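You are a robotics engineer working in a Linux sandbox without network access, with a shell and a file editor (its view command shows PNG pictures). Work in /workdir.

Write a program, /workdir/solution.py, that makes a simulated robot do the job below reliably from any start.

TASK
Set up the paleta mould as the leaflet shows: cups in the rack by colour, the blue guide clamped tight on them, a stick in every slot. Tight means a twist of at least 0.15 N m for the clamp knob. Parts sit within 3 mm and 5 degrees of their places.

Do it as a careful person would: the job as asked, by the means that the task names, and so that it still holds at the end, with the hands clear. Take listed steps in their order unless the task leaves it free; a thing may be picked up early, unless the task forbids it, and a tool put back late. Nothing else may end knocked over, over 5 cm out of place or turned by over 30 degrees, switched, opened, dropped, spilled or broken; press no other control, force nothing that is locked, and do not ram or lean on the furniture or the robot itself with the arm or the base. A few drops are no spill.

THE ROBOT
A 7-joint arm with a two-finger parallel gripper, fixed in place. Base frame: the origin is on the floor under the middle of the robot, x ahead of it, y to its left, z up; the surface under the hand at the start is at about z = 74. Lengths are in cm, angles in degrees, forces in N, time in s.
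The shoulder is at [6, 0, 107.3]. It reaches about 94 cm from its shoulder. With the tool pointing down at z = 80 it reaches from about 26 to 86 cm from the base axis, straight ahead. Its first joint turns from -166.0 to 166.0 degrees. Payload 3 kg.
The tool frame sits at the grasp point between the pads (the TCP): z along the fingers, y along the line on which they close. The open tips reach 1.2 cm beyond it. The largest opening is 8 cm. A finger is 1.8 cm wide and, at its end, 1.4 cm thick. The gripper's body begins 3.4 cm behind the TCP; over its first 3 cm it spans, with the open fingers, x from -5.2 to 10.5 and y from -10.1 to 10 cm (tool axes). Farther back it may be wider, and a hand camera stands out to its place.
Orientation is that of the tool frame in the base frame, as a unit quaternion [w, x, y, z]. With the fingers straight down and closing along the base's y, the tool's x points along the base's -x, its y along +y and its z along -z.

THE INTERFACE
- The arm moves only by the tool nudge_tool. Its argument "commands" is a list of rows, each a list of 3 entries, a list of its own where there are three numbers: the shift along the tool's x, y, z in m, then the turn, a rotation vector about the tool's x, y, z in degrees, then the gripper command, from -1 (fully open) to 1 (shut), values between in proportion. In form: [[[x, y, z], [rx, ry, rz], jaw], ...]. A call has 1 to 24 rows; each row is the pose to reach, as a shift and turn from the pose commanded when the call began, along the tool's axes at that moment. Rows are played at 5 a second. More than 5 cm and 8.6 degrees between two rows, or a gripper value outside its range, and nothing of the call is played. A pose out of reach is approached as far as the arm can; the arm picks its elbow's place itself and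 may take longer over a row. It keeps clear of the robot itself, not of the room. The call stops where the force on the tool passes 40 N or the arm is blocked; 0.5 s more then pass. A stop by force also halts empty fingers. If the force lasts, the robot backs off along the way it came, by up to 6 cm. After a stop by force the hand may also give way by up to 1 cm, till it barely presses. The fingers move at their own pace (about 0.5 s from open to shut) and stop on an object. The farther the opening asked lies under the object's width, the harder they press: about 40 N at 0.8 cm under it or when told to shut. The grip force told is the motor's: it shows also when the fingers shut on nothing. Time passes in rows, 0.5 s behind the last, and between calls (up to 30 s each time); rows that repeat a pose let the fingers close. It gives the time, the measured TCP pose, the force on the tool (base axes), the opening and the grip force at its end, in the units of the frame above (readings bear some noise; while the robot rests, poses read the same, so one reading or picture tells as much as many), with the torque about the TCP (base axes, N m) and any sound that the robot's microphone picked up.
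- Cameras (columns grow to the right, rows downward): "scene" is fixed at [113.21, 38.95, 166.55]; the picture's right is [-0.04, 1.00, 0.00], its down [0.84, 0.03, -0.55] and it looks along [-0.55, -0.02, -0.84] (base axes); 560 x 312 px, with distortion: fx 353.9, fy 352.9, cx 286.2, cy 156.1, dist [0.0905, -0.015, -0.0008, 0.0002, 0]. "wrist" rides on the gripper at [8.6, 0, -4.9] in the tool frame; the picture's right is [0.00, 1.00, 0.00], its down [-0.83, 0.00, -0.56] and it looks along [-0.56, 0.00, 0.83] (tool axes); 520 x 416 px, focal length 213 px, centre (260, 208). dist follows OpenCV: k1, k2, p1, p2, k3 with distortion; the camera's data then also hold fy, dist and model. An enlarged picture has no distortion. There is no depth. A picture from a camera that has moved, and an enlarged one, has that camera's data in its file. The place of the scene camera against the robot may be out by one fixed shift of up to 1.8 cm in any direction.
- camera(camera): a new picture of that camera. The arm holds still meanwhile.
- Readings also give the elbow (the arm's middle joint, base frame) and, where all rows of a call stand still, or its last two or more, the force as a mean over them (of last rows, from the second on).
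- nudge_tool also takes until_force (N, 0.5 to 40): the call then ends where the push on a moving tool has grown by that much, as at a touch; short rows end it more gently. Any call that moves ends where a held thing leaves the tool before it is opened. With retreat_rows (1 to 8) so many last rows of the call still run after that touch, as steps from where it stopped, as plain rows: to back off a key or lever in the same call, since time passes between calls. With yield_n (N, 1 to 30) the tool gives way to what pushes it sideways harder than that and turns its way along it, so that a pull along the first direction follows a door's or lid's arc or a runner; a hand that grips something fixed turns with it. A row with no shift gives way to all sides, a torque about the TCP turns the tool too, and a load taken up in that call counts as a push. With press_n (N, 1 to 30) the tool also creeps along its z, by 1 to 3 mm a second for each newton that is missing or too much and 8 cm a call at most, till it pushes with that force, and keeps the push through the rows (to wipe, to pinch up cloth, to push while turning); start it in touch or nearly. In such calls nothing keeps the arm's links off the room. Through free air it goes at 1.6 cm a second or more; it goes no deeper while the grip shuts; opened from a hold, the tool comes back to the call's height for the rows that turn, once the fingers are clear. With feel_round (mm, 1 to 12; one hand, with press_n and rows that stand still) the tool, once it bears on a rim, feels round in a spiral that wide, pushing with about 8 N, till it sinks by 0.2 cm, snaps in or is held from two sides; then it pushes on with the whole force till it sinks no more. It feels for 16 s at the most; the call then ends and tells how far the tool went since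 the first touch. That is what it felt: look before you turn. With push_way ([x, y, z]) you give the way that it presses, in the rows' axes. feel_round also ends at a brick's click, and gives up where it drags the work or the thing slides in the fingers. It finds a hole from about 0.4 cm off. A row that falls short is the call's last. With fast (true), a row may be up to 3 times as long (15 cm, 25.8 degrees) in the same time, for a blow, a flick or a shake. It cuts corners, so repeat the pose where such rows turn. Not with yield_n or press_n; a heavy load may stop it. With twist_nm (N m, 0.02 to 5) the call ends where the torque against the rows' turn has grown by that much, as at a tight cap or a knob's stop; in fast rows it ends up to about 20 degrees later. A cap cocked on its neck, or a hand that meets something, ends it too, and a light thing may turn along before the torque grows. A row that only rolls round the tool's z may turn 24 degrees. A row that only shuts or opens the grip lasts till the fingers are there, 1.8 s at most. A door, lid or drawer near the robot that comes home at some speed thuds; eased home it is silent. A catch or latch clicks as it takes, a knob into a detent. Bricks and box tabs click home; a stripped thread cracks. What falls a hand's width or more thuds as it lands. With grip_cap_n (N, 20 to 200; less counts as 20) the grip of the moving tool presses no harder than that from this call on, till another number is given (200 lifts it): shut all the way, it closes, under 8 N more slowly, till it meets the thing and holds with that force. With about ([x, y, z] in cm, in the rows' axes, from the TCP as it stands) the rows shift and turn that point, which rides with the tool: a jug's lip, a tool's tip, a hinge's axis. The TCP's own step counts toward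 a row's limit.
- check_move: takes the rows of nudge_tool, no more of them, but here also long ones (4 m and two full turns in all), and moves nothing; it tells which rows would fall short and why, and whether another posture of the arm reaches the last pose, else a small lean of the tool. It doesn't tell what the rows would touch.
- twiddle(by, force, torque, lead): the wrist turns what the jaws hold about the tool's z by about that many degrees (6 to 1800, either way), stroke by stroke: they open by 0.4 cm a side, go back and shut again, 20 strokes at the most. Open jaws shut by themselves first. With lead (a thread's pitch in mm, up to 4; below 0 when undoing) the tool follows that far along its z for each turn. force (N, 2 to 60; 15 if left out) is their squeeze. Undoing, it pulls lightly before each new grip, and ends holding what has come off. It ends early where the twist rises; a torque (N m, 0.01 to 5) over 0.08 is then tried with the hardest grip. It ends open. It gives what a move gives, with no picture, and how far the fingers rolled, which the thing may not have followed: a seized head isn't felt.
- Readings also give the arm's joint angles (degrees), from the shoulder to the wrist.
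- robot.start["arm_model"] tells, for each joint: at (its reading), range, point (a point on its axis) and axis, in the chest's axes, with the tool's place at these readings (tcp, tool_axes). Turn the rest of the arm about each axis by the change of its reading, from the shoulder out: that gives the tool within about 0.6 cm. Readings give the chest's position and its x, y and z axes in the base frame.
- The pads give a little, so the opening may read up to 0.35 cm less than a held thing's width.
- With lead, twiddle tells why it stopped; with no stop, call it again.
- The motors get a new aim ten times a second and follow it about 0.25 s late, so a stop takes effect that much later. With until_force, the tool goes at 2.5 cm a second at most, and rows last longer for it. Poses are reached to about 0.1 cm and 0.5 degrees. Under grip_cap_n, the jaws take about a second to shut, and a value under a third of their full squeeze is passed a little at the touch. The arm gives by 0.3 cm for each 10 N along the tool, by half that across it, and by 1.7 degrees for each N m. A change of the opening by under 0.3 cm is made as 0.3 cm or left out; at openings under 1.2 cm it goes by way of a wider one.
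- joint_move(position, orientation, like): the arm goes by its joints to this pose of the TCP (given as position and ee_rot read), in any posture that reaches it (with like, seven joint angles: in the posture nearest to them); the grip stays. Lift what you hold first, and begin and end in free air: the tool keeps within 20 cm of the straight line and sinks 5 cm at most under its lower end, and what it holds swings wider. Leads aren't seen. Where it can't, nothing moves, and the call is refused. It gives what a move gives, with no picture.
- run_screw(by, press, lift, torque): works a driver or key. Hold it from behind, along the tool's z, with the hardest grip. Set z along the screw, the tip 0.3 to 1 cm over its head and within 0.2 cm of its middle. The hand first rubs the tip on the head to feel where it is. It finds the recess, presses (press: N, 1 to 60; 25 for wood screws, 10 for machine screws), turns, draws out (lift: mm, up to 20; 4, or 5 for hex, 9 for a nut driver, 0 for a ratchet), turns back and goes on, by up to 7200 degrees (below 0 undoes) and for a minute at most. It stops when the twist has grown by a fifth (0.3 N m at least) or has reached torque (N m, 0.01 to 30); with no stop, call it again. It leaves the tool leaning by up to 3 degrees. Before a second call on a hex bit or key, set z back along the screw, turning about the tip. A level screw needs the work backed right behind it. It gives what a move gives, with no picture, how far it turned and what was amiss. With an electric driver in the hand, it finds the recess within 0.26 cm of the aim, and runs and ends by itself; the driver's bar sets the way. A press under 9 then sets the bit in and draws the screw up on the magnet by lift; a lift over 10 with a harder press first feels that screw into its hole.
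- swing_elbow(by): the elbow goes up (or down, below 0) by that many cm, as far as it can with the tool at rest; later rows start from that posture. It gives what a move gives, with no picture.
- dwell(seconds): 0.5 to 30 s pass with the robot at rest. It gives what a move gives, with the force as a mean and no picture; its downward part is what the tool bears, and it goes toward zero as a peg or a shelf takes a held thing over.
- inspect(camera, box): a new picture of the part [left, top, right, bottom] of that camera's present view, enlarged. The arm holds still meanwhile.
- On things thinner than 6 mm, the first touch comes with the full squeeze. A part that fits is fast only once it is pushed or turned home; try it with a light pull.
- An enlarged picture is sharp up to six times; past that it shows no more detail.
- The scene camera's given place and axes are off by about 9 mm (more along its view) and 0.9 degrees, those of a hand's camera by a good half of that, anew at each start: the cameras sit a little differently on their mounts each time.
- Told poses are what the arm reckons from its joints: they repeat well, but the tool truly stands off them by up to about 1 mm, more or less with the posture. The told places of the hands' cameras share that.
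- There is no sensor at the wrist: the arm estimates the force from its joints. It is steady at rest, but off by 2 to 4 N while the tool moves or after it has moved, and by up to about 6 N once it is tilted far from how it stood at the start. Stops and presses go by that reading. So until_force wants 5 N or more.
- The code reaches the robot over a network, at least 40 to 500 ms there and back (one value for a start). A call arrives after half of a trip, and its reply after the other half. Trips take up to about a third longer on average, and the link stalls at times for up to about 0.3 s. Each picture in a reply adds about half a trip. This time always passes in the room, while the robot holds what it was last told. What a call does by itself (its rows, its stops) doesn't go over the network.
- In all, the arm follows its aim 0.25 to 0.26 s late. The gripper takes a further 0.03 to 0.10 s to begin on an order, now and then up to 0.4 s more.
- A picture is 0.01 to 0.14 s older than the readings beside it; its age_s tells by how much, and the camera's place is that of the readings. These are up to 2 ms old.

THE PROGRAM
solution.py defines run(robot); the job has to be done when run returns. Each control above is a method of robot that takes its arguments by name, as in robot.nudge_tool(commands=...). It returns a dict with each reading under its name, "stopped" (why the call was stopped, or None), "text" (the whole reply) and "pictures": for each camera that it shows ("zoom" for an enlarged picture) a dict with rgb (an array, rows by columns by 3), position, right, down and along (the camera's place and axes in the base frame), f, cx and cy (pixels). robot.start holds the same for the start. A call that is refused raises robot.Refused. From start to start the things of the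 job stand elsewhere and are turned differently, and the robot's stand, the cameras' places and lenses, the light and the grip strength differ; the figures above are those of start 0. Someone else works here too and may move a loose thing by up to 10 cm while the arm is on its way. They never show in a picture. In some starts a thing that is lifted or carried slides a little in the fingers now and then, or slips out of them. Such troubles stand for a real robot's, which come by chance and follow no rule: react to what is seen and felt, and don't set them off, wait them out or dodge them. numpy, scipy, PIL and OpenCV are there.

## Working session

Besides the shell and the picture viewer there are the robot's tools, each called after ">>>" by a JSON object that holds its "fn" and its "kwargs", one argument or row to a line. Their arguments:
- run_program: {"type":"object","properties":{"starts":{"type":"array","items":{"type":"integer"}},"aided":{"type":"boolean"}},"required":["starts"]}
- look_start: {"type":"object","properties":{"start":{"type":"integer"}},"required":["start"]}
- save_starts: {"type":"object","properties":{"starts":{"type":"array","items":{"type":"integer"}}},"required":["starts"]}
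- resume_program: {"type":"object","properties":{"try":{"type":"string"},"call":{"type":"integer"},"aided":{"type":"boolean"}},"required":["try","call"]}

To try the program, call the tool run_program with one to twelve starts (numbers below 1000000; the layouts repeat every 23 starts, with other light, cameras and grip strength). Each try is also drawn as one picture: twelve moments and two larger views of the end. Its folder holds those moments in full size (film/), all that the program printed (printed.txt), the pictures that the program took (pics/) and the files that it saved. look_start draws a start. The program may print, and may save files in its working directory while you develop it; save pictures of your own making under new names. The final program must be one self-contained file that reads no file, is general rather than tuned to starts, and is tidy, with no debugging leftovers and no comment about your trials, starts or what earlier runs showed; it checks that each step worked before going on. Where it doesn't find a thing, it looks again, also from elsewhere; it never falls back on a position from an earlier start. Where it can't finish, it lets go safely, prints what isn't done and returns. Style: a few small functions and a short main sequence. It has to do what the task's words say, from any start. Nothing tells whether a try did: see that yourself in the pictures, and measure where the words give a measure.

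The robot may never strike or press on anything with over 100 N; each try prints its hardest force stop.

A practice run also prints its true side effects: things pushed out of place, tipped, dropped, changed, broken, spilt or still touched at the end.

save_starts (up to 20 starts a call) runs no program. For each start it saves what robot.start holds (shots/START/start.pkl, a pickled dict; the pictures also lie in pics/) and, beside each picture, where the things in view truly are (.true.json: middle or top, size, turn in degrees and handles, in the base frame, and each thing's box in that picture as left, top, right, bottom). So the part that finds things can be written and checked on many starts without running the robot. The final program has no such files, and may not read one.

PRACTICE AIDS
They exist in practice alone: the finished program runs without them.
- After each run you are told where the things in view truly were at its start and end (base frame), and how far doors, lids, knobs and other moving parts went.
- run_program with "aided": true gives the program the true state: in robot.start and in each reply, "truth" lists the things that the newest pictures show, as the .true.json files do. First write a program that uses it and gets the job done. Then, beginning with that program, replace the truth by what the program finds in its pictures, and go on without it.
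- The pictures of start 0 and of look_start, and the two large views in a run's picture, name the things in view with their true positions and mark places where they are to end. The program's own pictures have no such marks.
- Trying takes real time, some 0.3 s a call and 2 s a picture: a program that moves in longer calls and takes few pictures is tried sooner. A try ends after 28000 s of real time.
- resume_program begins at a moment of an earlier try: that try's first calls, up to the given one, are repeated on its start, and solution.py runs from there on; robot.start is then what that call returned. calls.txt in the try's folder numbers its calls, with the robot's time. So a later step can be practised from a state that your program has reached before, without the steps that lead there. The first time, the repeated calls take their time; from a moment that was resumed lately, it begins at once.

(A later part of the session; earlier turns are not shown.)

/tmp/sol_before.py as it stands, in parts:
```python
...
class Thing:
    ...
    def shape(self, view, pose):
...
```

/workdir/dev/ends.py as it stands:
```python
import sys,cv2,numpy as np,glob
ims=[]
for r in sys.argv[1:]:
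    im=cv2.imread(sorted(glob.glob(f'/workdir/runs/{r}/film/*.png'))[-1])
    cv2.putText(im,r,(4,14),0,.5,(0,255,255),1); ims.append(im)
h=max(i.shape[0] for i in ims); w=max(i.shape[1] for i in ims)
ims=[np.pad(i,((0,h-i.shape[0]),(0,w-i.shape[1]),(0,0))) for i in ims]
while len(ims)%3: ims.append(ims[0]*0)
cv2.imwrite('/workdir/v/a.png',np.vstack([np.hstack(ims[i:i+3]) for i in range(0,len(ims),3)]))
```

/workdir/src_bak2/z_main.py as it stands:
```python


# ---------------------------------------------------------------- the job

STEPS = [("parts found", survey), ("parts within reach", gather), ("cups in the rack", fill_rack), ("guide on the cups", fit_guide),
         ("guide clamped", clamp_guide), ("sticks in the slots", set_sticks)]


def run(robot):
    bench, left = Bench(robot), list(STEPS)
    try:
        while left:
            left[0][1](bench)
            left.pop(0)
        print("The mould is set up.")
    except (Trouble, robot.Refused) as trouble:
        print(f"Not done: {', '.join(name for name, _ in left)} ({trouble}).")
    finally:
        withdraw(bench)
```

>>> {"fn": "run_program", "kwargs": {
  "starts": [1006,1007,1008,1009,1010,1011]
}}

```text
start 1006: the program ran to its end; ended at 1333 s after 749 calls; force stops 0; side effects: none; picture: runs/058_start1006/film.png
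truly, at the start (base frame, cm): red paleta cup middle [39.1, 56.1, 79.6], turned -32.0 degrees; paleta stick middle [-12.5, 62.3, 80.9], turned 180.0 degrees; red paleta cup middle [47.4, 67.2, 79.6], turned -79.0 degrees; paleta stick middle [-12.5, 56.3, 80.9], turned 180.0 degrees; yellow paleta cup middle [30.0, 51.1, 79.6], turned 63.0 degrees; paleta stick middle [-16.7, 62.3, 80.9], turned 180.0 degrees; yellow paleta cup middle [34.0, 71.4, 79.6], turned 58.0 degrees; paleta stick middle [-16.7, 56.3, 80.9], turned 180.0 degrees; green paleta cup middle [43.8, 74.8, 79.6], turned -39.0 degrees; paleta stick middle [-20.9, 62.3, 80.9], turned 180.0 degrees; green paleta cup middle [52.7, 52.0, 78.4], turned -95.0 degrees; paleta stick middle [-20.9, 56.3, 80.9], turned 180.0 degrees; purple paleta cup middle [30.5, 60.5, 79.6], turned -180.0 degrees; paleta stick middle [-25.1, 62.3, 80.9], turned 180.0 degrees; purple paleta cup middle [46.5, 60.5, 79.6], turned -180.0 degrees; paleta stick middle [-25.1, 56.3, 80.9], turned 180.0 degrees
truly, at the end (base frame, cm): red paleta cup middle [20.2, 59.6, 80.1], turned 0.0 degrees; paleta stick middle [1.5, 54.2, 81.8], turned -180.0 degrees; red paleta cup middle [20.3, 54.3, 80.1], turned 0.0 degrees; paleta stick middle [20.2, 54.4, 81.8], turned -180.0 degrees; yellow paleta cup middle [14.0, 54.4, 80.1], turned -180.0 degrees; paleta stick middle [7.7, 59.4, 81.8], turned -180.0 degrees; yellow paleta cup middle [14.0, 59.6, 80.1], turned -180.0 degrees; paleta stick middle [14.0, 59.5, 81.8], turned -180.0 degrees; green paleta cup middle [7.8, 59.5, 80.1], turned -180.0 degrees; paleta stick middle [20.1, 59.6, 81.8], turned -180.0 degrees; green paleta cup middle [7.8, 54.3, 80.1], turned 0.0 degrees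; paleta stick middle [13.9, 54.3, 81.8], turned -180.0 degrees; purple paleta cup middle [1.6, 59.4, 80.1], turned -180.0 degrees; paleta stick middle [1.6, 59.4, 81.8], turned -180.0 degrees; purple paleta cup middle [1.6, 54.3, 80.1], turned -180.0 degrees; paleta stick middle [7.8, 54.2, 81.8], turned -180.0 degrees
The mould is set up.

start 1007: the program ran to its end; ended at 1686 s after 849 calls; force stops 0; side effects: none; picture: runs/058_start1007/film.png
truly, at the start (base frame, cm): red paleta cup middle [73.5, 19.1, 79.6], turned 135.0 degrees; paleta stick middle [38.8, 56.5, 80.9], turned 135.0 degrees; red paleta cup middle [87.0, 15.3, 79.6], turned 176.0 degrees; paleta stick middle [34.5, 52.2, 80.9], turned 135.0 degrees; yellow paleta cup middle [61.9, 16.3, 79.6], turned -29.0 degrees; paleta stick middle [35.8, 59.4, 80.9], turned 135.0 degrees; yellow paleta cup middle [79.0, 32.7, 79.6], turned 161.0 degrees; paleta stick middle [31.6, 55.2, 80.9], turned 135.0 degrees; green paleta cup middle [81.9, 25.3, 79.6], turned 158.0 degrees; paleta stick middle [32.8, 62.4, 80.9], turned 135.0 degrees; green paleta cup middle [74.1, 2.3, 79.6], turned 41.0 degrees; paleta stick middle [28.6, 58.2, 80.9], turned 135.0 degrees; purple paleta cup middle [67.9, 24.7, 79.6], turned 135.0 degrees; paleta stick middle [29.9, 65.4, 80.9], turned 135.0 degrees; purple paleta cup middle [85.5, 4.4, 75.1], turned 40.0 degrees; paleta stick middle [25.6, 61.1, 80.9], turned 135.0 degrees
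truly, at the end (base frame, cm): red paleta cup middle [56.3, 27.6, 80.1], turned 135.0 degrees; paleta stick middle [60.2, 31.2, 81.8], turned 135.0 degrees; red paleta cup middle [60.1, 31.2, 80.1], turned -45.0 degrees; paleta stick middle [52.1, 31.9, 81.8], turned 135.0 degrees; yellow paleta cup middle [55.7, 35.6, 80.1], turned 135.0 degrees; paleta stick middle [43.3, 40.7, 81.8], turned 135.0 degrees; yellow paleta cup middle [52.1, 31.9, 80.1], turned -45.0 degrees; paleta stick middle [55.8, 35.7, 81.8], turned 135.0 degrees; green paleta cup middle [51.4, 40.0, 80.1], turned -45.0 degrees; paleta stick middle [47.8, 36.3, 81.8], turned 135.0 degrees; green paleta cup middle [47.6, 36.4, 80.1], turned 135.0 degrees; paleta stick middle [51.3, 40.0, 81.8], turned 135.0 degrees; purple paleta cup middle [43.2, 40.8, 80.1], turned 135.0 degrees; paleta stick middle [47.0, 44.3, 81.8], turned 135.0 degrees; purple paleta cup middle [46.9, 44.4, 80.1], turned -45.0 degrees; paleta stick middle [56.5, 27.5, 81.8], turned 135.0 degrees
The mould is set up.

start 1008: the program ran to its end; ended at 1483 s after 822 calls; force stops 0; side effects: none; picture: runs/058_start1008/film.png
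truly, at the start (base frame, cm): red paleta cup middle [54.6, -36.8, 79.6], turned -18.0 degrees; paleta stick middle [62.3, 12.5, 80.9], turned 90.0 degrees; red paleta cup middle [69.8, -44.1, 79.6], turned 174.0 degrees; paleta stick middle [56.3, 12.5, 80.9], turned 90.0 degrees; yellow paleta cup middle [53.0, -30.5, 79.6], turned 90.0 degrees; paleta stick middle [62.3, 16.7, 80.9], turned 90.0 degrees; yellow paleta cup middle [68.0, -30.5, 79.6], turned 90.0 degrees; paleta stick middle [56.3, 16.7, 80.9], turned 90.0 degrees; green paleta cup middle [72.7, -32.5, 79.6], turned 72.0 degrees; paleta stick middle [62.3, 20.9, 80.9], turned 90.0 degrees; green paleta cup middle [48.7, -45.7, 79.6], turned 160.0 degrees; paleta stick middle [56.3, 20.9, 80.9], turned 90.0 degrees; purple paleta cup middle [60.5, -30.5, 79.6], turned 90.0 degrees; paleta stick middle [62.3, 25.1, 80.9], turned 90.0 degrees; purple paleta cup middle [59.2, -50.5, 79.6], turned 159.0 degrees; paleta stick middle [56.3, 25.1, 80.9], turned 90.0 degrees
truly, at the end (base frame, cm): red paleta cup middle [54.3, -20.3, 80.1], turned 90.0 degrees; paleta stick middle [59.5, -20.4, 81.8], turned 90.0 degrees; red paleta cup middle [59.5, -20.4, 80.1], turned -90.0 degrees; paleta stick middle [54.2, -20.4, 81.8], turned 90.0 degrees; yellow paleta cup middle [59.5, -14.1, 80.1], turned 90.0 degrees; paleta stick middle [59.5, -8.0, 81.8], turned 90.0 degrees; yellow paleta cup middle [54.2, -14.1, 80.1], turned 90.0 degrees; paleta stick middle [59.4, -14.2, 81.8], turned 90.0 degrees; green paleta cup middle [59.4, -7.9, 80.1], turned 90.0 degrees; paleta stick middle [54.2, -7.9, 81.8], turned 90.0 degrees; green paleta cup middle [54.3, -8.0, 80.1], turned -90.0 degrees; paleta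 stick middle [54.2, -14.2, 81.8], turned 90.0 degrees; purple paleta cup middle [54.3, -1.8, 80.1], turned 90.0 degrees; paleta stick middle [59.5, -1.9, 81.8], turned 90.0 degrees; purple paleta cup middle [59.5, -1.7, 80.1], turned -90.0 degrees; paleta stick middle [54.3, -1.8, 81.8], turned 90.0 degrees
The mould is set up.

start 1009: the program ran to its end; ended at 1811 s after 883 calls; force stops 0; side effects: none; picture: runs/058_start1009/film.png
truly, at the start (base frame, cm): red paleta cup middle [69.3, 13.8, 79.6], turned -46.0 degrees; paleta stick middle [38.8, 56.5, 80.9], turned 135.0 degrees; red paleta cup middle [85.7, 24.9, 79.6], turned -136.0 degrees; paleta stick middle [34.6, 52.2, 80.9], turned 135.0 degrees; yellow paleta cup middle [61.0, 15.6, 79.6], turned 132.0 degrees; paleta stick middle [35.8, 59.4, 80.9], turned 135.0 degrees; yellow paleta cup middle [73.2, 30.0, 79.6], turned 135.0 degrees; paleta stick middle [31.6, 55.2, 80.9], turned 135.0 degrees; green paleta cup middle [81.7, 28.2, 79.6], turned 14.0 degrees; paleta stick middle [32.9, 62.4, 80.9], turned 135.0 degrees; green paleta cup middle [69.9, 4.4, 79.6], turned -141.0 degrees; paleta stick middle [28.6, 58.2, 80.9], turned 135.0 degrees; purple paleta cup middle [67.9, 24.7, 79.6], turned 135.0 degrees; paleta stick middle [29.9, 65.4, 80.9], turned 135.0 degrees; purple paleta cup middle [80.7, 11.4, 79.6], turned -132.0 degrees; paleta stick middle [25.6, 61.1, 80.9], turned 135.0 degrees
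truly, at the end (base frame, cm): red paleta cup middle [56.3, 27.6, 80.1], turned -45.0 degrees; paleta stick middle [60.1, 31.2, 81.8], turned 135.0 degrees; red paleta cup middle [60.1, 31.2, 80.1], turned -45.0 degrees; paleta stick middle [52.1, 31.9, 81.8], turned 135.0 degrees; yellow paleta cup middle [55.7, 35.6, 80.1], turned 135.0 degrees; paleta stick middle [51.4, 40.0, 81.8], turned 134.0 degrees; yellow paleta cup middle [52.1, 31.9, 80.1], turned 135.0 degrees; paleta stick middle [55.8, 35.6, 81.8], turned 134.0 degrees; green paleta cup middle [47.7, 36.3, 80.1], turned 135.0 degrees; paleta stick middle [47.7, 36.4, 81.8], turned 135.0 degrees; green paleta cup middle [51.3, 40.0, 80.1], turned -45.0 degrees; paleta stick middle [47.0, 44.4, 81.8], turned 134.0 degrees; purple paleta cup middle [47.0, 44.5, 80.1], turned 135.0 degrees; paleta stick middle [56.5, 27.4, 81.8], turned 135.0 degrees; purple paleta cup middle [43.3, 40.8, 80.1], turned -45.0 degrees; paleta stick middle [43.5, 40.7, 81.8], turned -51.0 degrees
The mould is set up.

start 1010: the program ran to its end; ended at 1491 s after 752 calls; force stops 0; side effects: none; picture: runs/058_start1010/film.png
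truly, at the start (base frame, cm): red paleta cup middle [62.7, 25.0, 79.6], turned -150.0 degrees; paleta stick middle [31.7, 63.5, 80.9], turned 135.0 degrees; red paleta cup middle [84.5, 26.6, 79.6], turned -156.0 degrees; paleta stick middle [27.5, 59.3, 80.9], turned 135.0 degrees; yellow paleta cup middle [54.8, 22.8, 79.6], turned 91.0 degrees; paleta stick middle [28.8, 66.5, 80.9], turned 135.0 degrees; yellow paleta cup middle [68.7, 37.8, 79.6], turned -101.0 degrees; paleta stick middle [24.5, 62.3, 80.9], turned 135.0 degrees; green paleta cup middle [73.8, 31.2, 79.6], turned 137.0 degrees; paleta stick middle [25.8, 69.5, 80.9], turned 135.0 degrees; green paleta cup middle [66.5, 11.4, 79.6], turned 22.0 degrees; paleta stick middle [21.5, 65.2, 80.9], turned 135.0 degrees; purple paleta cup middle [60.8, 31.8, 79.6], turned 135.0 degrees; paleta stick middle [22.8, 72.4, 80.9], turned 135.0 degrees; purple paleta cup middle [74.5, 23.2, 79.6], turned 49.0 degrees; paleta stick middle [18.6, 68.2, 80.9], turned 135.0 degrees
truly, at the end (base frame, cm): red paleta cup middle [52.8, 38.5, 80.1], turned -45.0 degrees; paleta stick middle [49.1, 34.8, 81.8], turned 135.0 degrees; red paleta cup middle [49.1, 34.7, 80.1], turned -45.0 degrees; paleta stick middle [35.9, 47.8, 81.8], turned 135.0 degrees; yellow paleta cup middle [44.8, 39.1, 80.1], turned 136.0 degrees; paleta stick middle [44.7, 39.1, 81.8], turned 135.0 degrees; yellow paleta cup middle [48.4, 42.8, 80.1], turned -45.0 degrees; paleta stick middle [39.5, 51.6, 81.8], turned 135.0 degrees; green paleta cup middle [40.3, 43.5, 80.1], turned 135.0 degrees; paleta stick middle [48.4, 42.8, 81.8], turned 135.0 degrees; green paleta cup middle [44.0, 47.1, 80.1], turned 135.0 degrees;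 paleta stick middle [52.8, 38.4, 81.8], turned 135.0 degrees; purple paleta cup middle [39.5, 51.6, 80.1], turned 135.0 degrees; paleta stick middle [40.2, 43.5, 81.8], turned 135.0 degrees; purple paleta cup middle [36.0, 47.9, 80.1], turned 135.0 degrees; paleta stick middle [43.9, 47.3, 81.8], turned 135.0 degrees
The mould is set up.

start 1011: the program ran to its end; ended at 1751 s after 883 calls; force stops 0; side effects: none; picture: runs/058_start1011/film.png
truly, at the start (base frame, cm): red paleta cup middle [56.8, -38.4, 79.6], turned 91.0 degrees; paleta stick middle [62.3, 12.5, 80.9], turned 90.0 degrees; red paleta cup middle [72.3, -57.1, 76.4], turned -92.0 degrees; paleta stick middle [56.3, 12.5, 80.9], turned 90.0 degrees; yellow paleta cup middle [47.2, -33.2, 79.6], turned 106.0 degrees; paleta stick middle [62.3, 16.7, 80.9], turned 90.0 degrees; yellow paleta cup middle [70.7, -31.2, 79.6], turned -78.0 degrees; paleta stick middle [56.3, 16.7, 80.9], turned 90.0 degrees; green paleta cup middle [73.6, -39.9, 79.6], turned 162.0 degrees; paleta stick middle [62.3, 20.9, 80.9], turned 90.0 degrees; green paleta cup middle [49.8, -60.2, 75.1], turned 177.0 degrees; paleta stick middle [56.3, 20.9, 80.9], turned 90.0 degrees; purple paleta cup middle [62.6, -33.6, 79.6], turned 150.0 degrees; paleta stick middle [62.3, 25.1, 80.9], turned 90.0 degrees; purple paleta cup middle [64.1, -49.1, 79.6], turned 175.0 degrees; paleta stick middle [56.3, 25.1, 80.9], turned 90.0 degrees
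truly, at the end (base frame, cm): red paleta cup middle [54.3, -20.5, 80.1], turned 90.0 degrees; paleta stick middle [59.7, -1.9, 81.8], turned 90.0 degrees; red paleta cup middle [59.6, -20.4, 80.1], turned 90.0 degrees; paleta stick middle [54.3, -20.4, 81.8], turned 90.0 degrees; yellow paleta cup middle [54.4, -14.2, 80.1], turned -90.0 degrees; paleta stick middle [54.5, -14.3, 81.8], turned 90.0 degrees; yellow paleta cup middle [59.6, -14.2, 80.1], turned 90.0 degrees; paleta stick middle [59.6, -14.3, 81.8], turned 90.0 degrees; green paleta cup middle [59.6, -8.0, 80.1], turned -90.0 degrees; paleta stick middle [59.6, -20.6, 81.8], turned 90.0 degrees; green paleta cup middle [54.4, -8.0, 80.1], turned 90.0 degrees; paleta stick middle [59.7, -8.1, 81.8], turned 90.0 degrees; purple paleta cup middle [59.6, -1.8, 80.1], turned -90.0 degrees; paleta stick middle [54.4, -1.9, 81.8], turned 90.0 degrees; purple paleta cup middle [54.4, -1.8, 80.1], turned -90.0 degrees; paleta stick middle [54.5, -8.1, 81.8], turned 90.0 degrees
The mould is set up.
```

```bash
cd /workdir && python3 dev/ends.py $(cd runs; ls -d 058_*) && ls runs/058_start1006 runs/058_start1006/film && cat runs/058_start10*/printed.txt
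```

```text
runs/058_start1006:
calls.txt
film
film.png
pics
printed.txt
solution.py

runs/058_start1006/film:
00_0s.png
01_36s.png
02_111s.png
03_141s.png
04_200s.png
05_283s.png
06_392s.png
07_540s.png
08_825s.png
09_1000s.png
10_1168s.png
11_1333s.png
The mould is set up.
The mould is set up.
The mould is set up.
The mould is set up.
The mould is set up.
The mould is set up.
```

View /workdir/v/a.png

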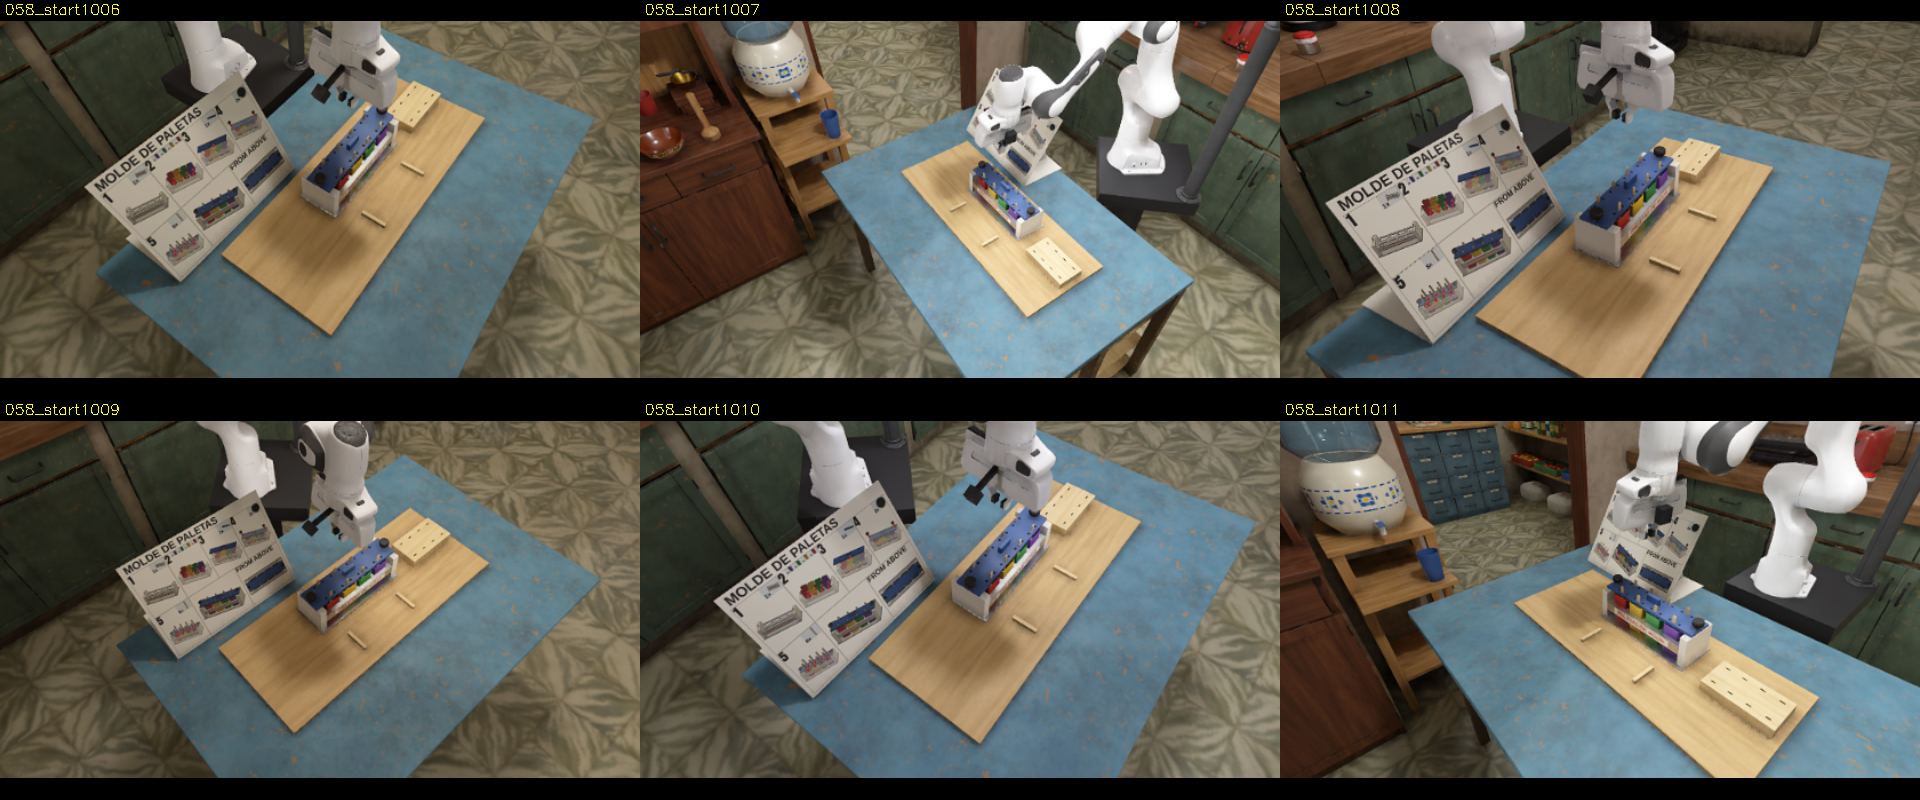

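```bash
cd /workdir && python3 - <<'E'
import cv2,numpy as np
ims=[]
for r in ['057_start1004','057_start1005','058_start1006','058_start1010']:
    im=cv2.imread(f'runs/{r}/film.png'); print(im.shape)
    h=im.shape[0]
    ims.append(im[int(h*0.58):])
w=max(i.shape[1] for i in ims)
cv2.imwrite('v/a.png',np.vstack(ims[:2]))
cv2.imwrite('v/b.png',np.vstack(ims[2:]))
E
ls runs/058_start1006/pics | wc -l; ls runs/058_start1006/pics | tail -5; tail -8 runs/058_start1006/calls.txt
```

```text
(1000, 1280, 3)
(1000, 1280, 3)
(1000, 1280, 3)
(1000, 1280, 3)
462
795_zoom.png
799_wrist.json
799_wrist.png
800_zoom.json
800_zoom.png
742 1323.2 s camera
743 1323.3 s inspect
744 1328.8 s nudge_tool
745 1329.8 s joint_move
746 1331.2 s nudge_tool
747 1331.2 s camera
748 1331.3 s inspect
749 1332.5 s nudge_tool
```

View /workdir/v/b.png

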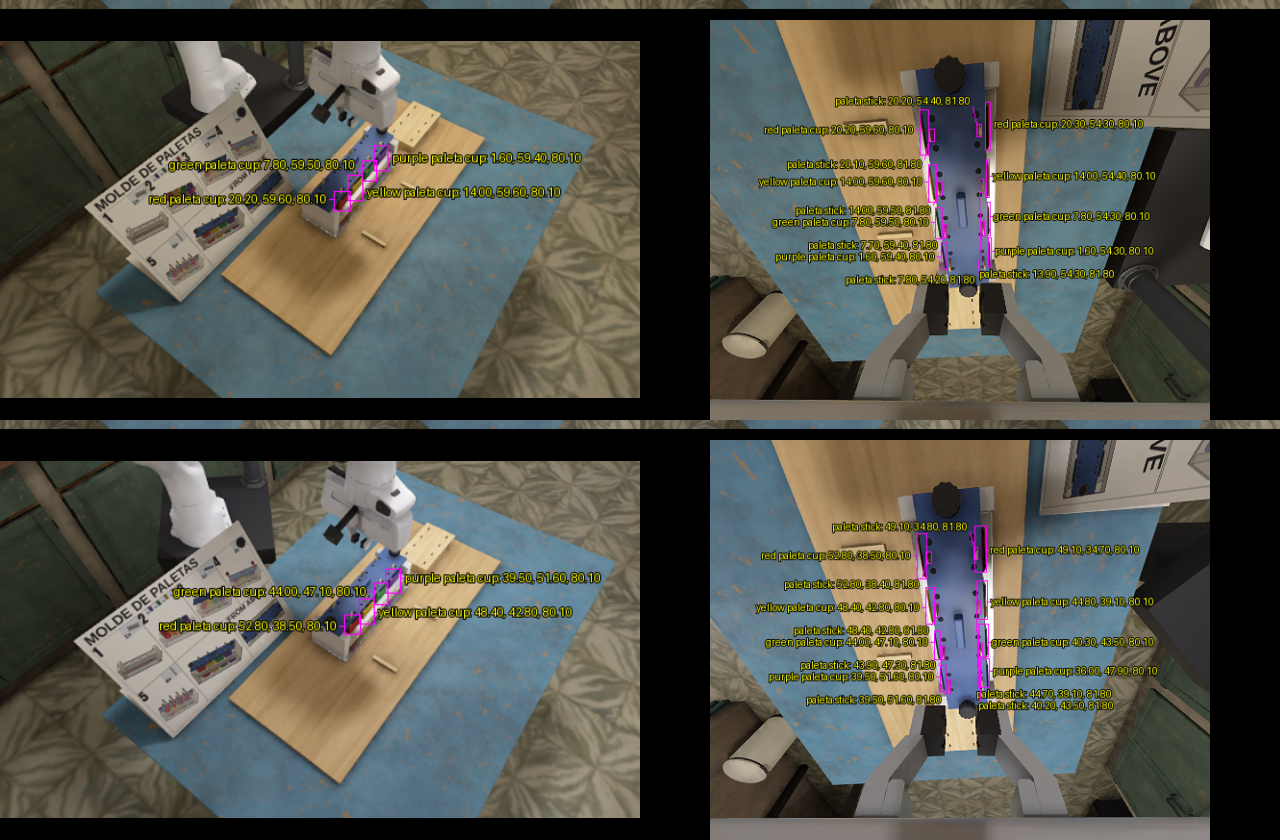

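View /workdir/v/a.png

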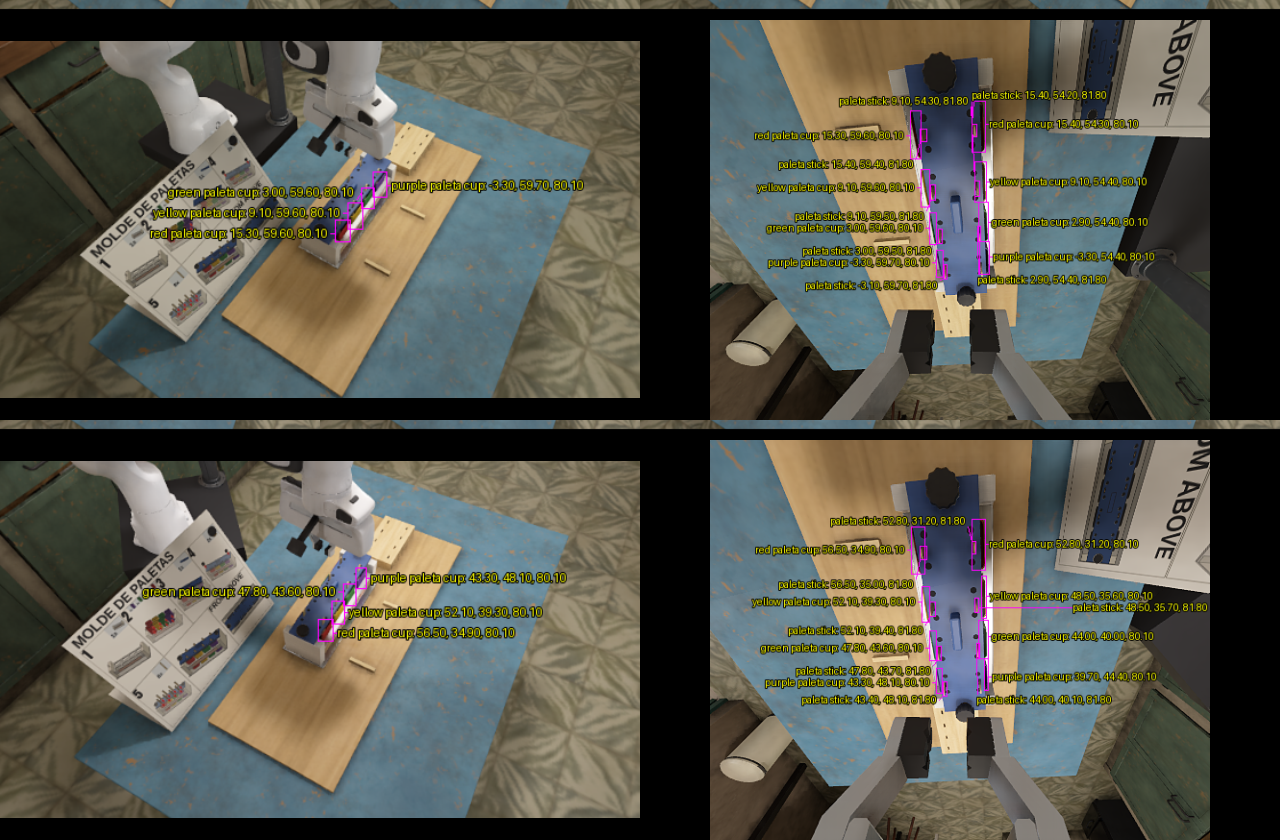

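```bash
cd /workdir && cat src/k_steps.py
```

```text
# ---------------------------------------------------------------- the leaflet's steps

def approach(bench, seat, spots=()):
    """Carries the held thing over a seat and measures hold and rack there; gives the seat, turned as suits the hand."""
    drop, hover = bench.hold.drop, bench.held.kind.hover
    pose = inv(bench.rack) @ bring_over(bench, bench.rack @ shift(z=drop) @ seat, hover - drop)
    if not sight_rack(bench, spots):
        measure_rack(bench)
        pose = inv(bench.rack) @ bring_over(bench, bench.rack @ pose, hover - drop)
    return shift(z=-drop) @ pose


def feed(bench, seat, slack, step):
    """Lowers the held thing into a seat, trying round about where it catches."""
    for dx, dy in ((0, 0), (0, 0), (1, 0), (-1, 0), (0, 1), (0, -1), (1, 1), (-1, -1), (1, -1), (-1, 1)):
        if lower(bench, bench.rack @ seat @ shift(dx * step, dy * step)) < slack:
            return
        bench.arm.rise(1.5)
        check_load(bench)
    give_up(bench)


def give_up(bench):
    """Ends a try at a seat; the next one starts with the rack measured anew."""
    measure_rack(bench)
    raise Trouble(f"the {bench.held.name} would not go into its place")


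def sight_seat(bench, view, thing, seat):
    """How well a view shows a thing in a seat, and its pose there."""
    return settle([view], thing.seated, bench.rack @ seat, (0.15, 0.15, 0.4, 1, 1, 2), (0.5, 0.3, 0.2, 0.12))


def release(bench, seat):
    """Lets go at a seat and measures how the thing sits there."""
    thing = bench.held
    let_go(bench)
    view = bench.arm.zoom(bench.arm.look(), carry(bench.rack @ seat, thing.seated.kind.corners), 22)
    score, thing.pose = sight_seat(bench, view, thing, seat)
    thing.sure = score > thing.kind.least and sits(bench, thing, seat)
    thing.seat = seat if thing.sure else None
    keep('placed', view)
    note('seated', thing.name, thing.sure, round(score, 2), pz(inv(bench.rack @ seat) @ thing.pose))


def seat_cup(bench, seat):
    seat = approach(bench, seat)
    feed(bench, seat, 1.0, 0.3)
    release(bench, seat)


def find_parts(bench):
    persist(survey, bench, patience=2)


def gather(bench):
    """Brings what lies too far away within reach, while the rack is still empty."""
    persist(take_stock, bench)
    for thing in sorted((thing for thing in bench.all(KNOB) + bench.all(CUP) if not thing.lost), key=bench.reach):
        if thing.kind is KNOB or bench.reach(thing) > 78:
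            persist(bring_near, bench, thing)
    checkpoint(bench, 'gather')


def fill_rack(bench):
    persist(install, bench, bench.all(CUP), seat_cup)
    checkpoint(bench, 'cups')


def seat_guide(bench, seat):
    seat = approach(bench, seat, [outline(5, 1.1, BLOCK_TOP, 0, y) for y in STUDS])
    bench.arm.line(shift(z=3.2) @ bench.rack @ seat @ inv(bench.held.in_hand))
    check_load(bench)
    feed(bench, seat, 0.3, 0.15)
    release(bench, seat)


def fit_guide(bench):
    persist(install, bench, bench.all(GUIDE), seat_guide)
    checkpoint(bench, 'guide')


def round_stud(seat):
    """The guide's end at a knob's seat, as a spot to look at."""
    return [outline(3.4, 3.0, GUIDE_TOP, 0, 0.85 * seat[1, 3])]


def seat_knob(bench, seat):
    """Sets the knob on a stud; where it catches on the stud's end, the hand feels round for the hole."""
    arm, knob = bench.arm, bench.held
    seat = approach(bench, seat, round_stud(seat))
    for spiral in (2, 2, 3, 4):
        goal = bench.rack @ seat
        if lower(bench, goal, 6) > 0.35:
            arm.follow([arm.pose] * 3, press_n=8, feel_round=spiral, push_way=(-arm.pose[2, :3]).tolist())
            note('felt', pz(inv(goal) @ arm.pose @ knob.in_hand))
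        if holding(bench) and (arm.pose @ knob.in_hand)[2, 3] - goal[2, 3] < 0.35:
            return release(bench, seat)
        arm.rise(1.8)
        check_load(bench)
        sight_rack(bench, round_stud(seat))
    give_up(bench)


def knob_height(bench, knob):
    """How far over the guide the knob stands on its stud."""
    view, down = close_up(bench, knob), bench.rack @ shift(z=GUIDE_TOP - THREAD_START) @ knob.seat
    knob.pose, share = best_fit([view], [shift(z=z) @ down for z in (0, 0.3, 0.6)], knob.shape, (0.03, 0.03, 0.4, 0, 0, 0), (0.3, 0.2, 0.1))
    keep('knobs', view)
    note('knob height', knob.pose[2, 3] - down[2, 3], share)
    return knob.pose[2, 3] - down[2, 3]


def screw(arm, by):
    """Turns what is between the fingers along the thread and rolls the open hand back; True once the twist is that of a tight knob."""
    start = arm.pose
    reply = arm.note(arm.robot.twiddle(by=by, lead=np.sign(by) * 1.0, torque=KNOB_TWIST * (1 if by > 0 else 2)))
    note('twiddle', reply['stopped'], reply['fingers rolled'], reply['t'], arm.pose[:3, 3], arm.joints)
    arm.jaws(2.8 + 2 * MARGIN)
    arm.line(shift(z=arm.pose[2, 3] - start[2, 3]) @ start)
    return "torque asked for" in (reply["stopped"] or "")


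def tighten(bench, knob):
    """Screws a knob down; True once it is tight and bears on the guide. One that binds higher up is eased for another try."""
    arm = bench.arm
    arm.jaws(2.8 + 2 * MARGIN)
    bench.travel(downward(knob.middle + 5 * Z, bench.bearing(knob.middle)))
    if not sight_rack(bench, round_stud(knob.seat)):
        measure_rack(bench)
        bench.travel(downward(knob.middle + 5 * Z, bench.bearing(knob.middle)))
    top = (*carry(bench.rack, knob.seat[:3, 3])[:2], knob.pose[2, 3] + 1.65)
    if descend(arm, downward(top, bench.bearing(knob.middle)), 12, 0) > 0.4:
        raise Trouble("the fingers met something at a knob")
    tight = any(screw(arm, 540) for _ in range(8))
    if knob_height(bench, knob) < 0.25 and tight:
        arm.rise(5)
        return True
    for _ in range(3 * tight):
        screw(arm, -120)
    raise Trouble("a knob would not screw down tight")


def clamp_guide(bench):
    for knob in bench.all(KNOB):
        persist(install, bench, [knob], seat_knob)
        persist(tighten, bench, knob, patience=4)
    checkpoint(bench, 'knobs')


def find_tip(view, in_hand):
    """The held stick's pose, by where its strip of wood ends in the picture, and how clearly it ends there."""
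    corners = carry(in_hand, STICK.corners)
    end = corners[view.project(carry(view.tool, corners))[:, 1].argmin()] * (1, 0, 1)
    across = grid(np.linspace(-0.2, 0.2, 5), np.array([0, -1, 1]) * (0.7 if abs(in_hand[1, 1]) > 0.7 else 0.3)).sum(-1)
    swings = np.arange(-30, 30.1, 0.25)
    points = np.array([carry(view.tool @ turn(y=swing), end + across[..., None] * Y) for swing in swings])
    colours = view.sample(view.tint("any"), points)
    contrast = np.linalg.norm(colours[:, :, 1:] - colours[:, :, :1], axis=-1).min(-1)
    strip = (view.sample(view.tint("wood"), points[:, :, 0]) * ramp(contrast, 0.02, 0.08)).max(1)
    drop = np.correlate(np.pad(strip, 16, "edge"), np.r_[np.full(16, 1 / 16), 0, np.full(16, -1 / 16)])
    best = (drop - 0.01 * np.abs(swings)).argmax()
    pose = view.tool @ turn(y=swings[best]) @ in_hand
    return fit([view], pose, lambda view, pose: [(silhouette(view, pose, STICK.corners), "warm")],
               (0.1, 0.1, 0.1, 1, 1, 0.3), (0.3, 0.2, 0.12, 0.08), inv(pose) @ view.tool)[0], drop[best]


def sight_stick(bench, slot, touching=False):
    """Measures the held stick's tip and the slot in the same picture; a tip that touches the guide shows how far off it is."""
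    arm, stick = bench.arm, bench.held
    check_load(bench)
    points = np.concatenate([carry(bench.rack @ slot, ring(3, 3, 0, 0)), carry(arm.pose @ stick.in_hand, [-4 * Z, 5 * Z])])
    view = arm.zoom(arm.look(), points)
    rack, marked = fit([view], bench.rack, covered_rack_shape, (0.15, 0.15, 0, 0, 0, 0.1), (0.3, 0.15, 0.1))
    pose, clearness = find_tip(view, stick.in_hand)
    note('sight stick', marked, pz(inv(bench.rack) @ rack)[:2], clearness, pz(inv(stick.in_hand) @ inv(arm.pose) @ pose), 'tip', carry(inv(rack @ slot), pose[:3, 3]), touching)
    keep('tips', view)
    if clearness < 0.3:
        raise Trouble("the held stick's tip is not to be seen")
    ray, height = pose[:3, 3] - view.pose[:3, 3], pose[2, 3] - (rack @ slot)[2, 3]
    bench.move_rack(rack)
    stick.in_hand = inv(arm.pose) @ shift(*-ray * height / ray[2] * (touching and abs(height) < 0.9)) @ pose


def seat_stick(bench, seat):
    arm, stick, drop = bench.arm, bench.held, bench.hold.drop
    seat = approach(bench, seat)
    slot = shift(z=GUIDE_TOP - STICK_SEAT) @ seat
    for dx in 0.07 * np.array([0, 0, 1, -1, 2, -2, 3, -3, 4, -4]):
        for _ in range(4):
            sight_stick(bench, slot)
            miss = carry(inv(bench.rack @ slot @ shift(dx)) @ arm.pose, stick.in_hand[:3, 3])
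            if abs(miss[0]) < 0.04 and abs(miss[1]) < 0.15 and miss[2] < 1.2:
                break
            arm.line(bench.rack @ slot @ shift(dx, 0, 0.8) @ inv(stick.in_hand))
        if lower(bench, bench.rack @ seat @ shift(dx, 0, drop), 6) < 1.2:
            return release(bench, seat)
        if drop:
            sight_stick(bench, slot, touching=True)
        arm.rise(1)
    give_up(bench)


def review(bench):
    """Looks at the sticks in their slots from both ends of the rack; one that is not there has gone astray."""
    tops = carry(bench.rack, [(x, y, z) for x, y in PLACES for z in (GUIDE_TOP, GUIDE_TOP + 3)])
    views = bench.views_of(bench.rack, tops, (-85, 85), -5)
    keep('review', *views)
    for stick in bench.all(STICK):
        score, stick.pose = max((sight_seat(bench, view, stick, stick.seat) for view in views), key=lambda found: found[0])
        note('review', score, pz(inv(bench.rack @ stick.seat) @ stick.pose))
        if score < STUB.least:
            stick.seat, stick.astray = None, True
    return True


def set_sticks(bench):
    persist(install, bench, bench.all(STICK), seat_stick)
    checkpoint(bench, 'sticks')
    persist(review, bench, patience=2)
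    persist(install, bench, bench.all(STICK), seat_stick)


def withdraw(bench):
    """Sets down what may still be held and takes the hand clear."""
    arm = bench.arm
    if holding(bench):
        descend(arm, shift(z=BOARD_HEIGHT - TABLE_DROP - arm.pose[2, 3]) @ arm.pose, 6)
        let_go(bench)
    arm.rise(max(BOARD_HEIGHT + 28 - arm.pose[2, 3], 2))
```

```bash
cd /workdir && cat src/f_u_sticks.py; cat src/b_parts.py; cat src/z_main.py
```

```text
# ---------------------------------------------------------------- finding a fallen stick

class Strips:
    """For each of 16 directions in a view, a map of how much each pixel looks like the middle of a wooden strip."""

    def __init__(self, view, middle):
        self.view, self.zoom, maps = view, min(8 / view.scale(middle), 1.0), []
        pale, wood = (cv2.resize(view.tint(name), None, fx=self.zoom, fy=self.zoom, interpolation=cv2.INTER_AREA) for name in ("pale", "wood"))
        offsets = grid(*[np.arange(-14.0, 15)] * 2)[..., ::-1]
        for way in np.arange(16) * np.pi / 16:
            normal = np.array([-np.sin(way), np.cos(way)])
            run, across = offsets @ (normal[1], -normal[0]), offsets @ normal
            kernel = across * np.exp(-across ** 2 / 1.3 - run ** 2 / 50)
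            edge, best = cv2.filter2D(pale, -1, np.float32(2 * kernel / np.abs(kernel).sum())), 0
            for half in (1.2, 2.5, 4.0):
                left, right = (side * cv2.warpAffine(edge, np.column_stack([np.eye(2), side * half * normal]), edge.shape[::-1]) for side in (1, -1))
                best = np.maximum(best, np.maximum(np.minimum(left, right), 0.5 * np.minimum(-left, -right)))
            maps.append(wood * best ** 2 / (best ** 2 + 0.035 ** 2))
        self.maps = np.float32(maps)

    def peaks(self, middle, half):
        """The camera's place, and for the clearest strips near the middle the ray to each and the normal of its plane."""
        view, best, eye = self.view, self.maps.max(0), self.view.pose[:3, 3]
        rows, columns = np.nonzero((best == cv2.dilate(best, np.ones((5, 5)))) & (best > 0.2))
        ways = np.sqrt(self.maps[:, rows, columns].T ** 4 @ np.exp(2j * np.pi * np.arange(16) / 16))
        pixels = (np.column_stack([columns, rows]) + 0.5) / self.zoom - 0.5
        rays = unit(np.column_stack([(pixels - view.centre) / view.focal, np.ones(len(rows))]) @ view.pose[:3, :3].T)
        normals = unit(np.cross(rays, np.column_stack([ways.real, ways.imag]) @ view.pose[:3, :2].T))
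        near = np.flatnonzero(np.linalg.norm(np.cross(middle - eye, rays), axis=1) < 1.2 * half)
        near = near[np.argsort(-best[rows, columns][near])[:200]]
        return eye, rays[near], normals[near]

    def at(self, points):
        """How well the view shows a strip at each point of rows of points, running along its row."""
        pixels = (self.view.project(points) + 0.5) * self.zoom - 0.5
        ways = np.round(heading((pixels[:, -1] - pixels[:, 0]).T) * 16 / 180) % 16
        pixels = np.clip(pixels, 0, np.array(self.maps.shape[:0:-1]) - 1) + ways[:, None, None] * (0, self.maps.shape[1])
        return pick(np.concatenate(self.maps), pixels)


def in_sight(view, walls, points):
    """Which points the view shows, and not behind one of the boxes."""
    seen = view.sees(points)
    for pose, half in walls:
        eye, local = carry(inv(pose), view.pose[:3, 3]), carry(inv(pose), points)
        low, high = (-half - eye) / (local - eye), (half - eye) / (local - eye)
        seen &= np.minimum(low, high).max(-1) > np.minimum(np.maximum(low, high).min(-1), 0.97)
    return seen


def stick_ends(middles, ways):
    return middles[:, None] + unit(ways)[:, None] * np.array([[-0.5], [0.5]]) * STICK_LENGTH


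def crossings(strips, middle, half):
    """The ends of sticks near the middle that would explain a strip in one view and a strip in another."""
    for (eye, rays, normals), (other, _, planes) in itertools.permutations([one.peaks(middle, half) for one in strips], 2):
        points = eye + rays[:, None] * (planes @ (other - eye) / (rays @ planes.T + 1e-9))[..., None]
        ways = np.cross(normals[:, None], planes)
        near = (np.abs(points - (*middle[:2], BOARD_HEIGHT + 6)) < (half, half, 8)).all(-1) & (np.linalg.norm(ways, axis=-1) > 0.3)
        ends = stick_ends(points[near], ways[near])
        yield from ends[ends[..., 2].min(1) > BOARD_HEIGHT - 2.5]


def line_scores(strips, walls, ends):
    """How well the views show a stick between each pair of ends, and none beyond them."""
    points = ends[:, :1] + np.r_[-0.22, -0.12, np.linspace(0.04, 0.96, 10), 1.12, 1.22][:, None] * (ends[:, 1:] - ends[:, :1])
    seen = [in_sight(one.view, walls, points) for one in strips]
    shown = sum(one.at(points) * mask for one, mask in zip(strips, seen)) / np.maximum(sum(seen), 2.5)
    return shown[:, 2:-2].mean(1) - 0.3 * shown[:, [0, 1, -2, -1]].mean(1)


def may_rest(boxes, others, ends, slack):
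    """Whether a stick between each pair of ends would be none of the others, pass through no box, and bear on some with both halves."""
    points = np.linspace(ends[:, 0], ends[:, 1], 9)
    gaps = distance_to(boxes, points)
    borne = np.maximum(gaps[:5].min(0), gaps[4:].min(0)) < 0.6 + slack
    return borne & (gaps.min(0) > -slack) & ((distance_to(others, points) < 0.5).sum(0) < 4)


def outlined(view, walls, pose, groups, slack):
    """For the faintest of these groups of a stick's edges, the share that the view shows in one line; NaN where all are hidden."""
    shares = []
    for points, found, normal, _, _ in filter(None, [snap(view, pose, edges, "any", 0.26) for edges in groups]):
        points = carry(pose, points)
        if in_sight(view, walls, points).mean() > 0.7:
            miss = ((found - view.project(points)) * normal).sum(1) / view.scale(points)
            shares.append(np.mean(np.abs(miss - np.clip(np.median(miss), -0.12, 0.12)) < slack))
    return min(shares, default=np.nan)


def fit_stick(views, walls, start, end):
    """Fits a stick near these ends; gives its pose and how well its edges, long sides and tips show. A level one is flat or on edge."""
    axis, shape, shares = level(start, heading(end - start)) @ turn(y=angle(end - start, Z)), Thing(STICK, "any").shape, []
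    steep = abs(axis[2, 2]) > 0.55
    slid = [fit(views, axis @ turn(z=roll), shape, (0, 0, 1, 0, 0, 0), (1.0, 0.6, 0.4))[0] for roll in range(0, 180, 30 if steep else 90)]
    pose, share = best_fit(views, slid, shape, (0.2, 0.2, 0.4, 1.5, 1.5, 10 * steep), (0.25, 0.2, 0.15, 0.12, 0.1), shift(*STICK.middle))
    for view in views:
        edges = silhouette(view, pose, STICK.corners)
        part = np.round(edges[..., 2].sum(1) / STICK_LENGTH)
        shares.append((outlined(view, walls, pose, edges[part == 1][:, None], 0.04),
                       outlined(view, walls, pose, (edges[part == 0], edges[part == 2]), 0.08)))
    return pose, [share, *np.nansum(shares, 0) / np.maximum(np.isfinite(shares).sum(0), 2)]


def search_stick(views, boxes, walls, others, middle, half):
    """Scores and poses for the ways a stick could lie or lean within half of the middle."""
    views, fits, random = [view for view in views if view.camera == "wrist"], [], np.random.default_rng(0)
    strips, boxes = [Strips(view, middle) for view in views], [one for one in boxes if distance_to([one], middle) < 1.5 * half + 6]
    lines = np.array([stick_ends(middle[None], X[None])[0], *crossings(strips, middle, half)])
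    lines = lines[np.argsort(-line_scores(strips, walls, lines))[:6000]]
    lines = lines[may_rest(boxes, others, lines, 0.8)]
    while len(lines) and len(fits) < 12:
        first = best = lines[0]
        for spread in (0.8, 0.6, 0.45, 0.3, 0.2):
            tries = best + spread * (random.normal(0, 0.5, (200, 2, 3)) + random.normal(0, 2, (200, 1, 1)) * unit(best[1] - best[0]))
            tries = np.concatenate([[best], stick_ends(tries.mean(1), tries[:, 1] - tries[:, 0])])
            scores = line_scores(strips, walls, tries) - 0.3 * ~may_rest(boxes, others, tries, 0.1)
            best = tries[scores.argmax()]
        for start, end in (first, best):
            lines = lines[np.linalg.norm(np.cross(lines - start, unit(end - start)), axis=-1).max(1) > 1.2]
        pose, shares = fit_stick(views, walls, *best)
        fits.append((np.mean([scores.max(), *shares]), pose))
    return [(score, pose) for score, pose in fits if may_rest(boxes, others, carry(pose, [[0 * Z, STICK_LENGTH * Z]]), 0.25)[0]]


# ---------------------------------------------------------------- what the things look like
# The rack's frame lies on the board, under the rack's middle: x toward its label, y along it.
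# The board's frame is that of a rack in its usual place.

BOARD_HEIGHT = 75.2
TABLE_DROP = 1.2
TABLE = (-32.0, -60.0, -6.0), (48.0, 60.0, -TABLE_DROP)
BOARD = (-11.0, -39.9, -TABLE_DROP), (21.8, 39.9, 0.0)
RACK_BOXES = [((-6.0, -15.4, 0), (6.0, 15.4, 0.3)), ((-5.2, -13.2, 0), (5.2, 13.2, 6.2)),
              ((-5.2, 13.1, 0), (5.2, 15.3, 9.3)), ((-5.2, -15.3, 0), (5.2, -13.1, 9.3)),
              ((-0.3, 13.9, 9), (0.3, 14.5, 11.5)), ((-0.3, -14.5, 9), (0.3, -13.9, 11.5))]
SUPPORTS = [((10.0, y - 0.6, 0), (18.0, y + 0.6, 1.2)) for y in (-9.5, 9.5)]
COLUMNS = (-9.3, -3.1, 3.1, 9.3)
PLACES = [(x, y) for y in COLUMNS for x in (-2.6, 2.6)]
STUDS = (-14.2, 14.2)
WINDOW_TOP, BLOCK_TOP, STUD_TOP = 6.15, 9.3, 11.5
GUIDE_THICK = 0.8
GUIDE_TOP, THREAD_START = BLOCK_TOP + GUIDE_THICK, STUD_TOP - 0.75
DOTS = np.array([(x, y + side, 0) for x in (-2.4, 2.4) for y in COLUMNS for side in (-1.55, 1.55)])
HOLDER = (-4.8, -8.4, 0.0), (4.8, 8.4, 3.0)
HOLDER_PLACE, GUIDE_PLACE = (2.5, 29.8, 0.0), (14.0, 0.0, 2.0)
POCKETS = [(x, y) for y in (-6.3, -2.1, 2.1, 6.3) for x in (-3.0, 3.0)]
LEAFLET_WIDTH, LEAFLET_HEIGHT, LEAFLET_LEAN = 42.0, 29.9, 30.0
PADS = np.array([(0.9, -4.9, 1.04), (0.9, 4.9, 1.04)])
FINGERTIP = np.array([-0.9, 0.0, 1.1])
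WOOD = np.array([190.0, 157.0, 112.0])
MARGIN = 0.65
CELL = 0.5
CUP_SEAT, STICK_SEAT, STICK_LENGTH = 0.5, 0.9, 11.4
KNOB_TWIST = 0.3
COLOURS = ("red", "yellow", "green", "purple")


def outline(half_x, half_y, z=0.0, x=0.0, y=0.0):
    """The four edges of a level rectangle, each as its two ends, counter-clockwise."""
    return loop(np.array([(x + a * half_x, y + b * half_y, z) for a, b in ((1, 1), (-1, 1), (-1, -1), (1, -1))]))


def ring(half_x, half_y, z, radius, count=16):
    """Points round a level rectangle with rounded corners."""
    a = (np.arange(count) + 0.5) * 2 * np.pi / count
    return np.stack([np.sign(np.cos(a)) * (half_x - radius) + radius * np.cos(a),
                     np.sign(np.sin(a)) * (half_y - radius) + radius * np.sin(a), np.full(count, z)], 1)


def loop(points):
    return np.stack([points, np.roll(points, -1, 0)], 1)


def lathe(*profile):
    return np.concatenate([ring(radius, radius, z, radius, 24) for radius, z in profile])


def prism(half_x, half_y, radius, *heights):
    return np.concatenate([ring(half_x, half_y, z, radius) for z in heights])


def box(pose, low, high):
    """An obstacle: the pose of its middle and its half sizes."""
    low, high = np.array(low, float), np.array(high, float)
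    return pose @ shift(*(low + high) / 2), (high - low) / 2


POLE, POLE_BEARING = box(level((-15.5, 16.5, 0), 25), (-2, -2, 70), (2, 2, 170)), 108.0
RACK_EDGES = np.concatenate([outline(1.25, 2.54, WINDOW_TOP, x, y) for x, y in PLACES]
                            + [outline(5.0, 1.08, BLOCK_TOP, 0, y) for y in STUDS])
BOARD_EDGES = outline(16.4, 39.9, 0, 5.4)
STUD = lathe((0.3, BLOCK_TOP), (0.3, STUD_TOP - 0.1), (0.2, STUD_TOP))
HOLDER_EDGES = outline(4.8, 8.4, 3.0)
LEAFLET_FACE = shift(z=0.6) @ turn(y=-LEAFLET_LEAN) @ shift(z=LEAFLET_HEIGHT / 2) @ turn(y=90)
LEAFLET_EDGES = carry(LEAFLET_FACE, outline(LEAFLET_HEIGHT / 2, LEAFLET_WIDTH / 2))


# ---------------------------------------------------------------- the job

STEPS = [("parts found", find_parts), ("parts within reach", gather), ("cups in the rack", fill_rack), ("guide on the cups", fit_guide),
         ("guide clamped", clamp_guide), ("sticks in the slots", set_sticks)]


def run(robot):
    bench, left = Bench(robot), list(STEPS)
    try:
        while left:
            left[0][1](bench)
            left.pop(0)
        print("The mould is set up.")
    except (Trouble, robot.Refused) as trouble:
        print(f"Not done: {', '.join(name for name, _ in left)} ({trouble}).")
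    finally:
        withdraw(bench)
```

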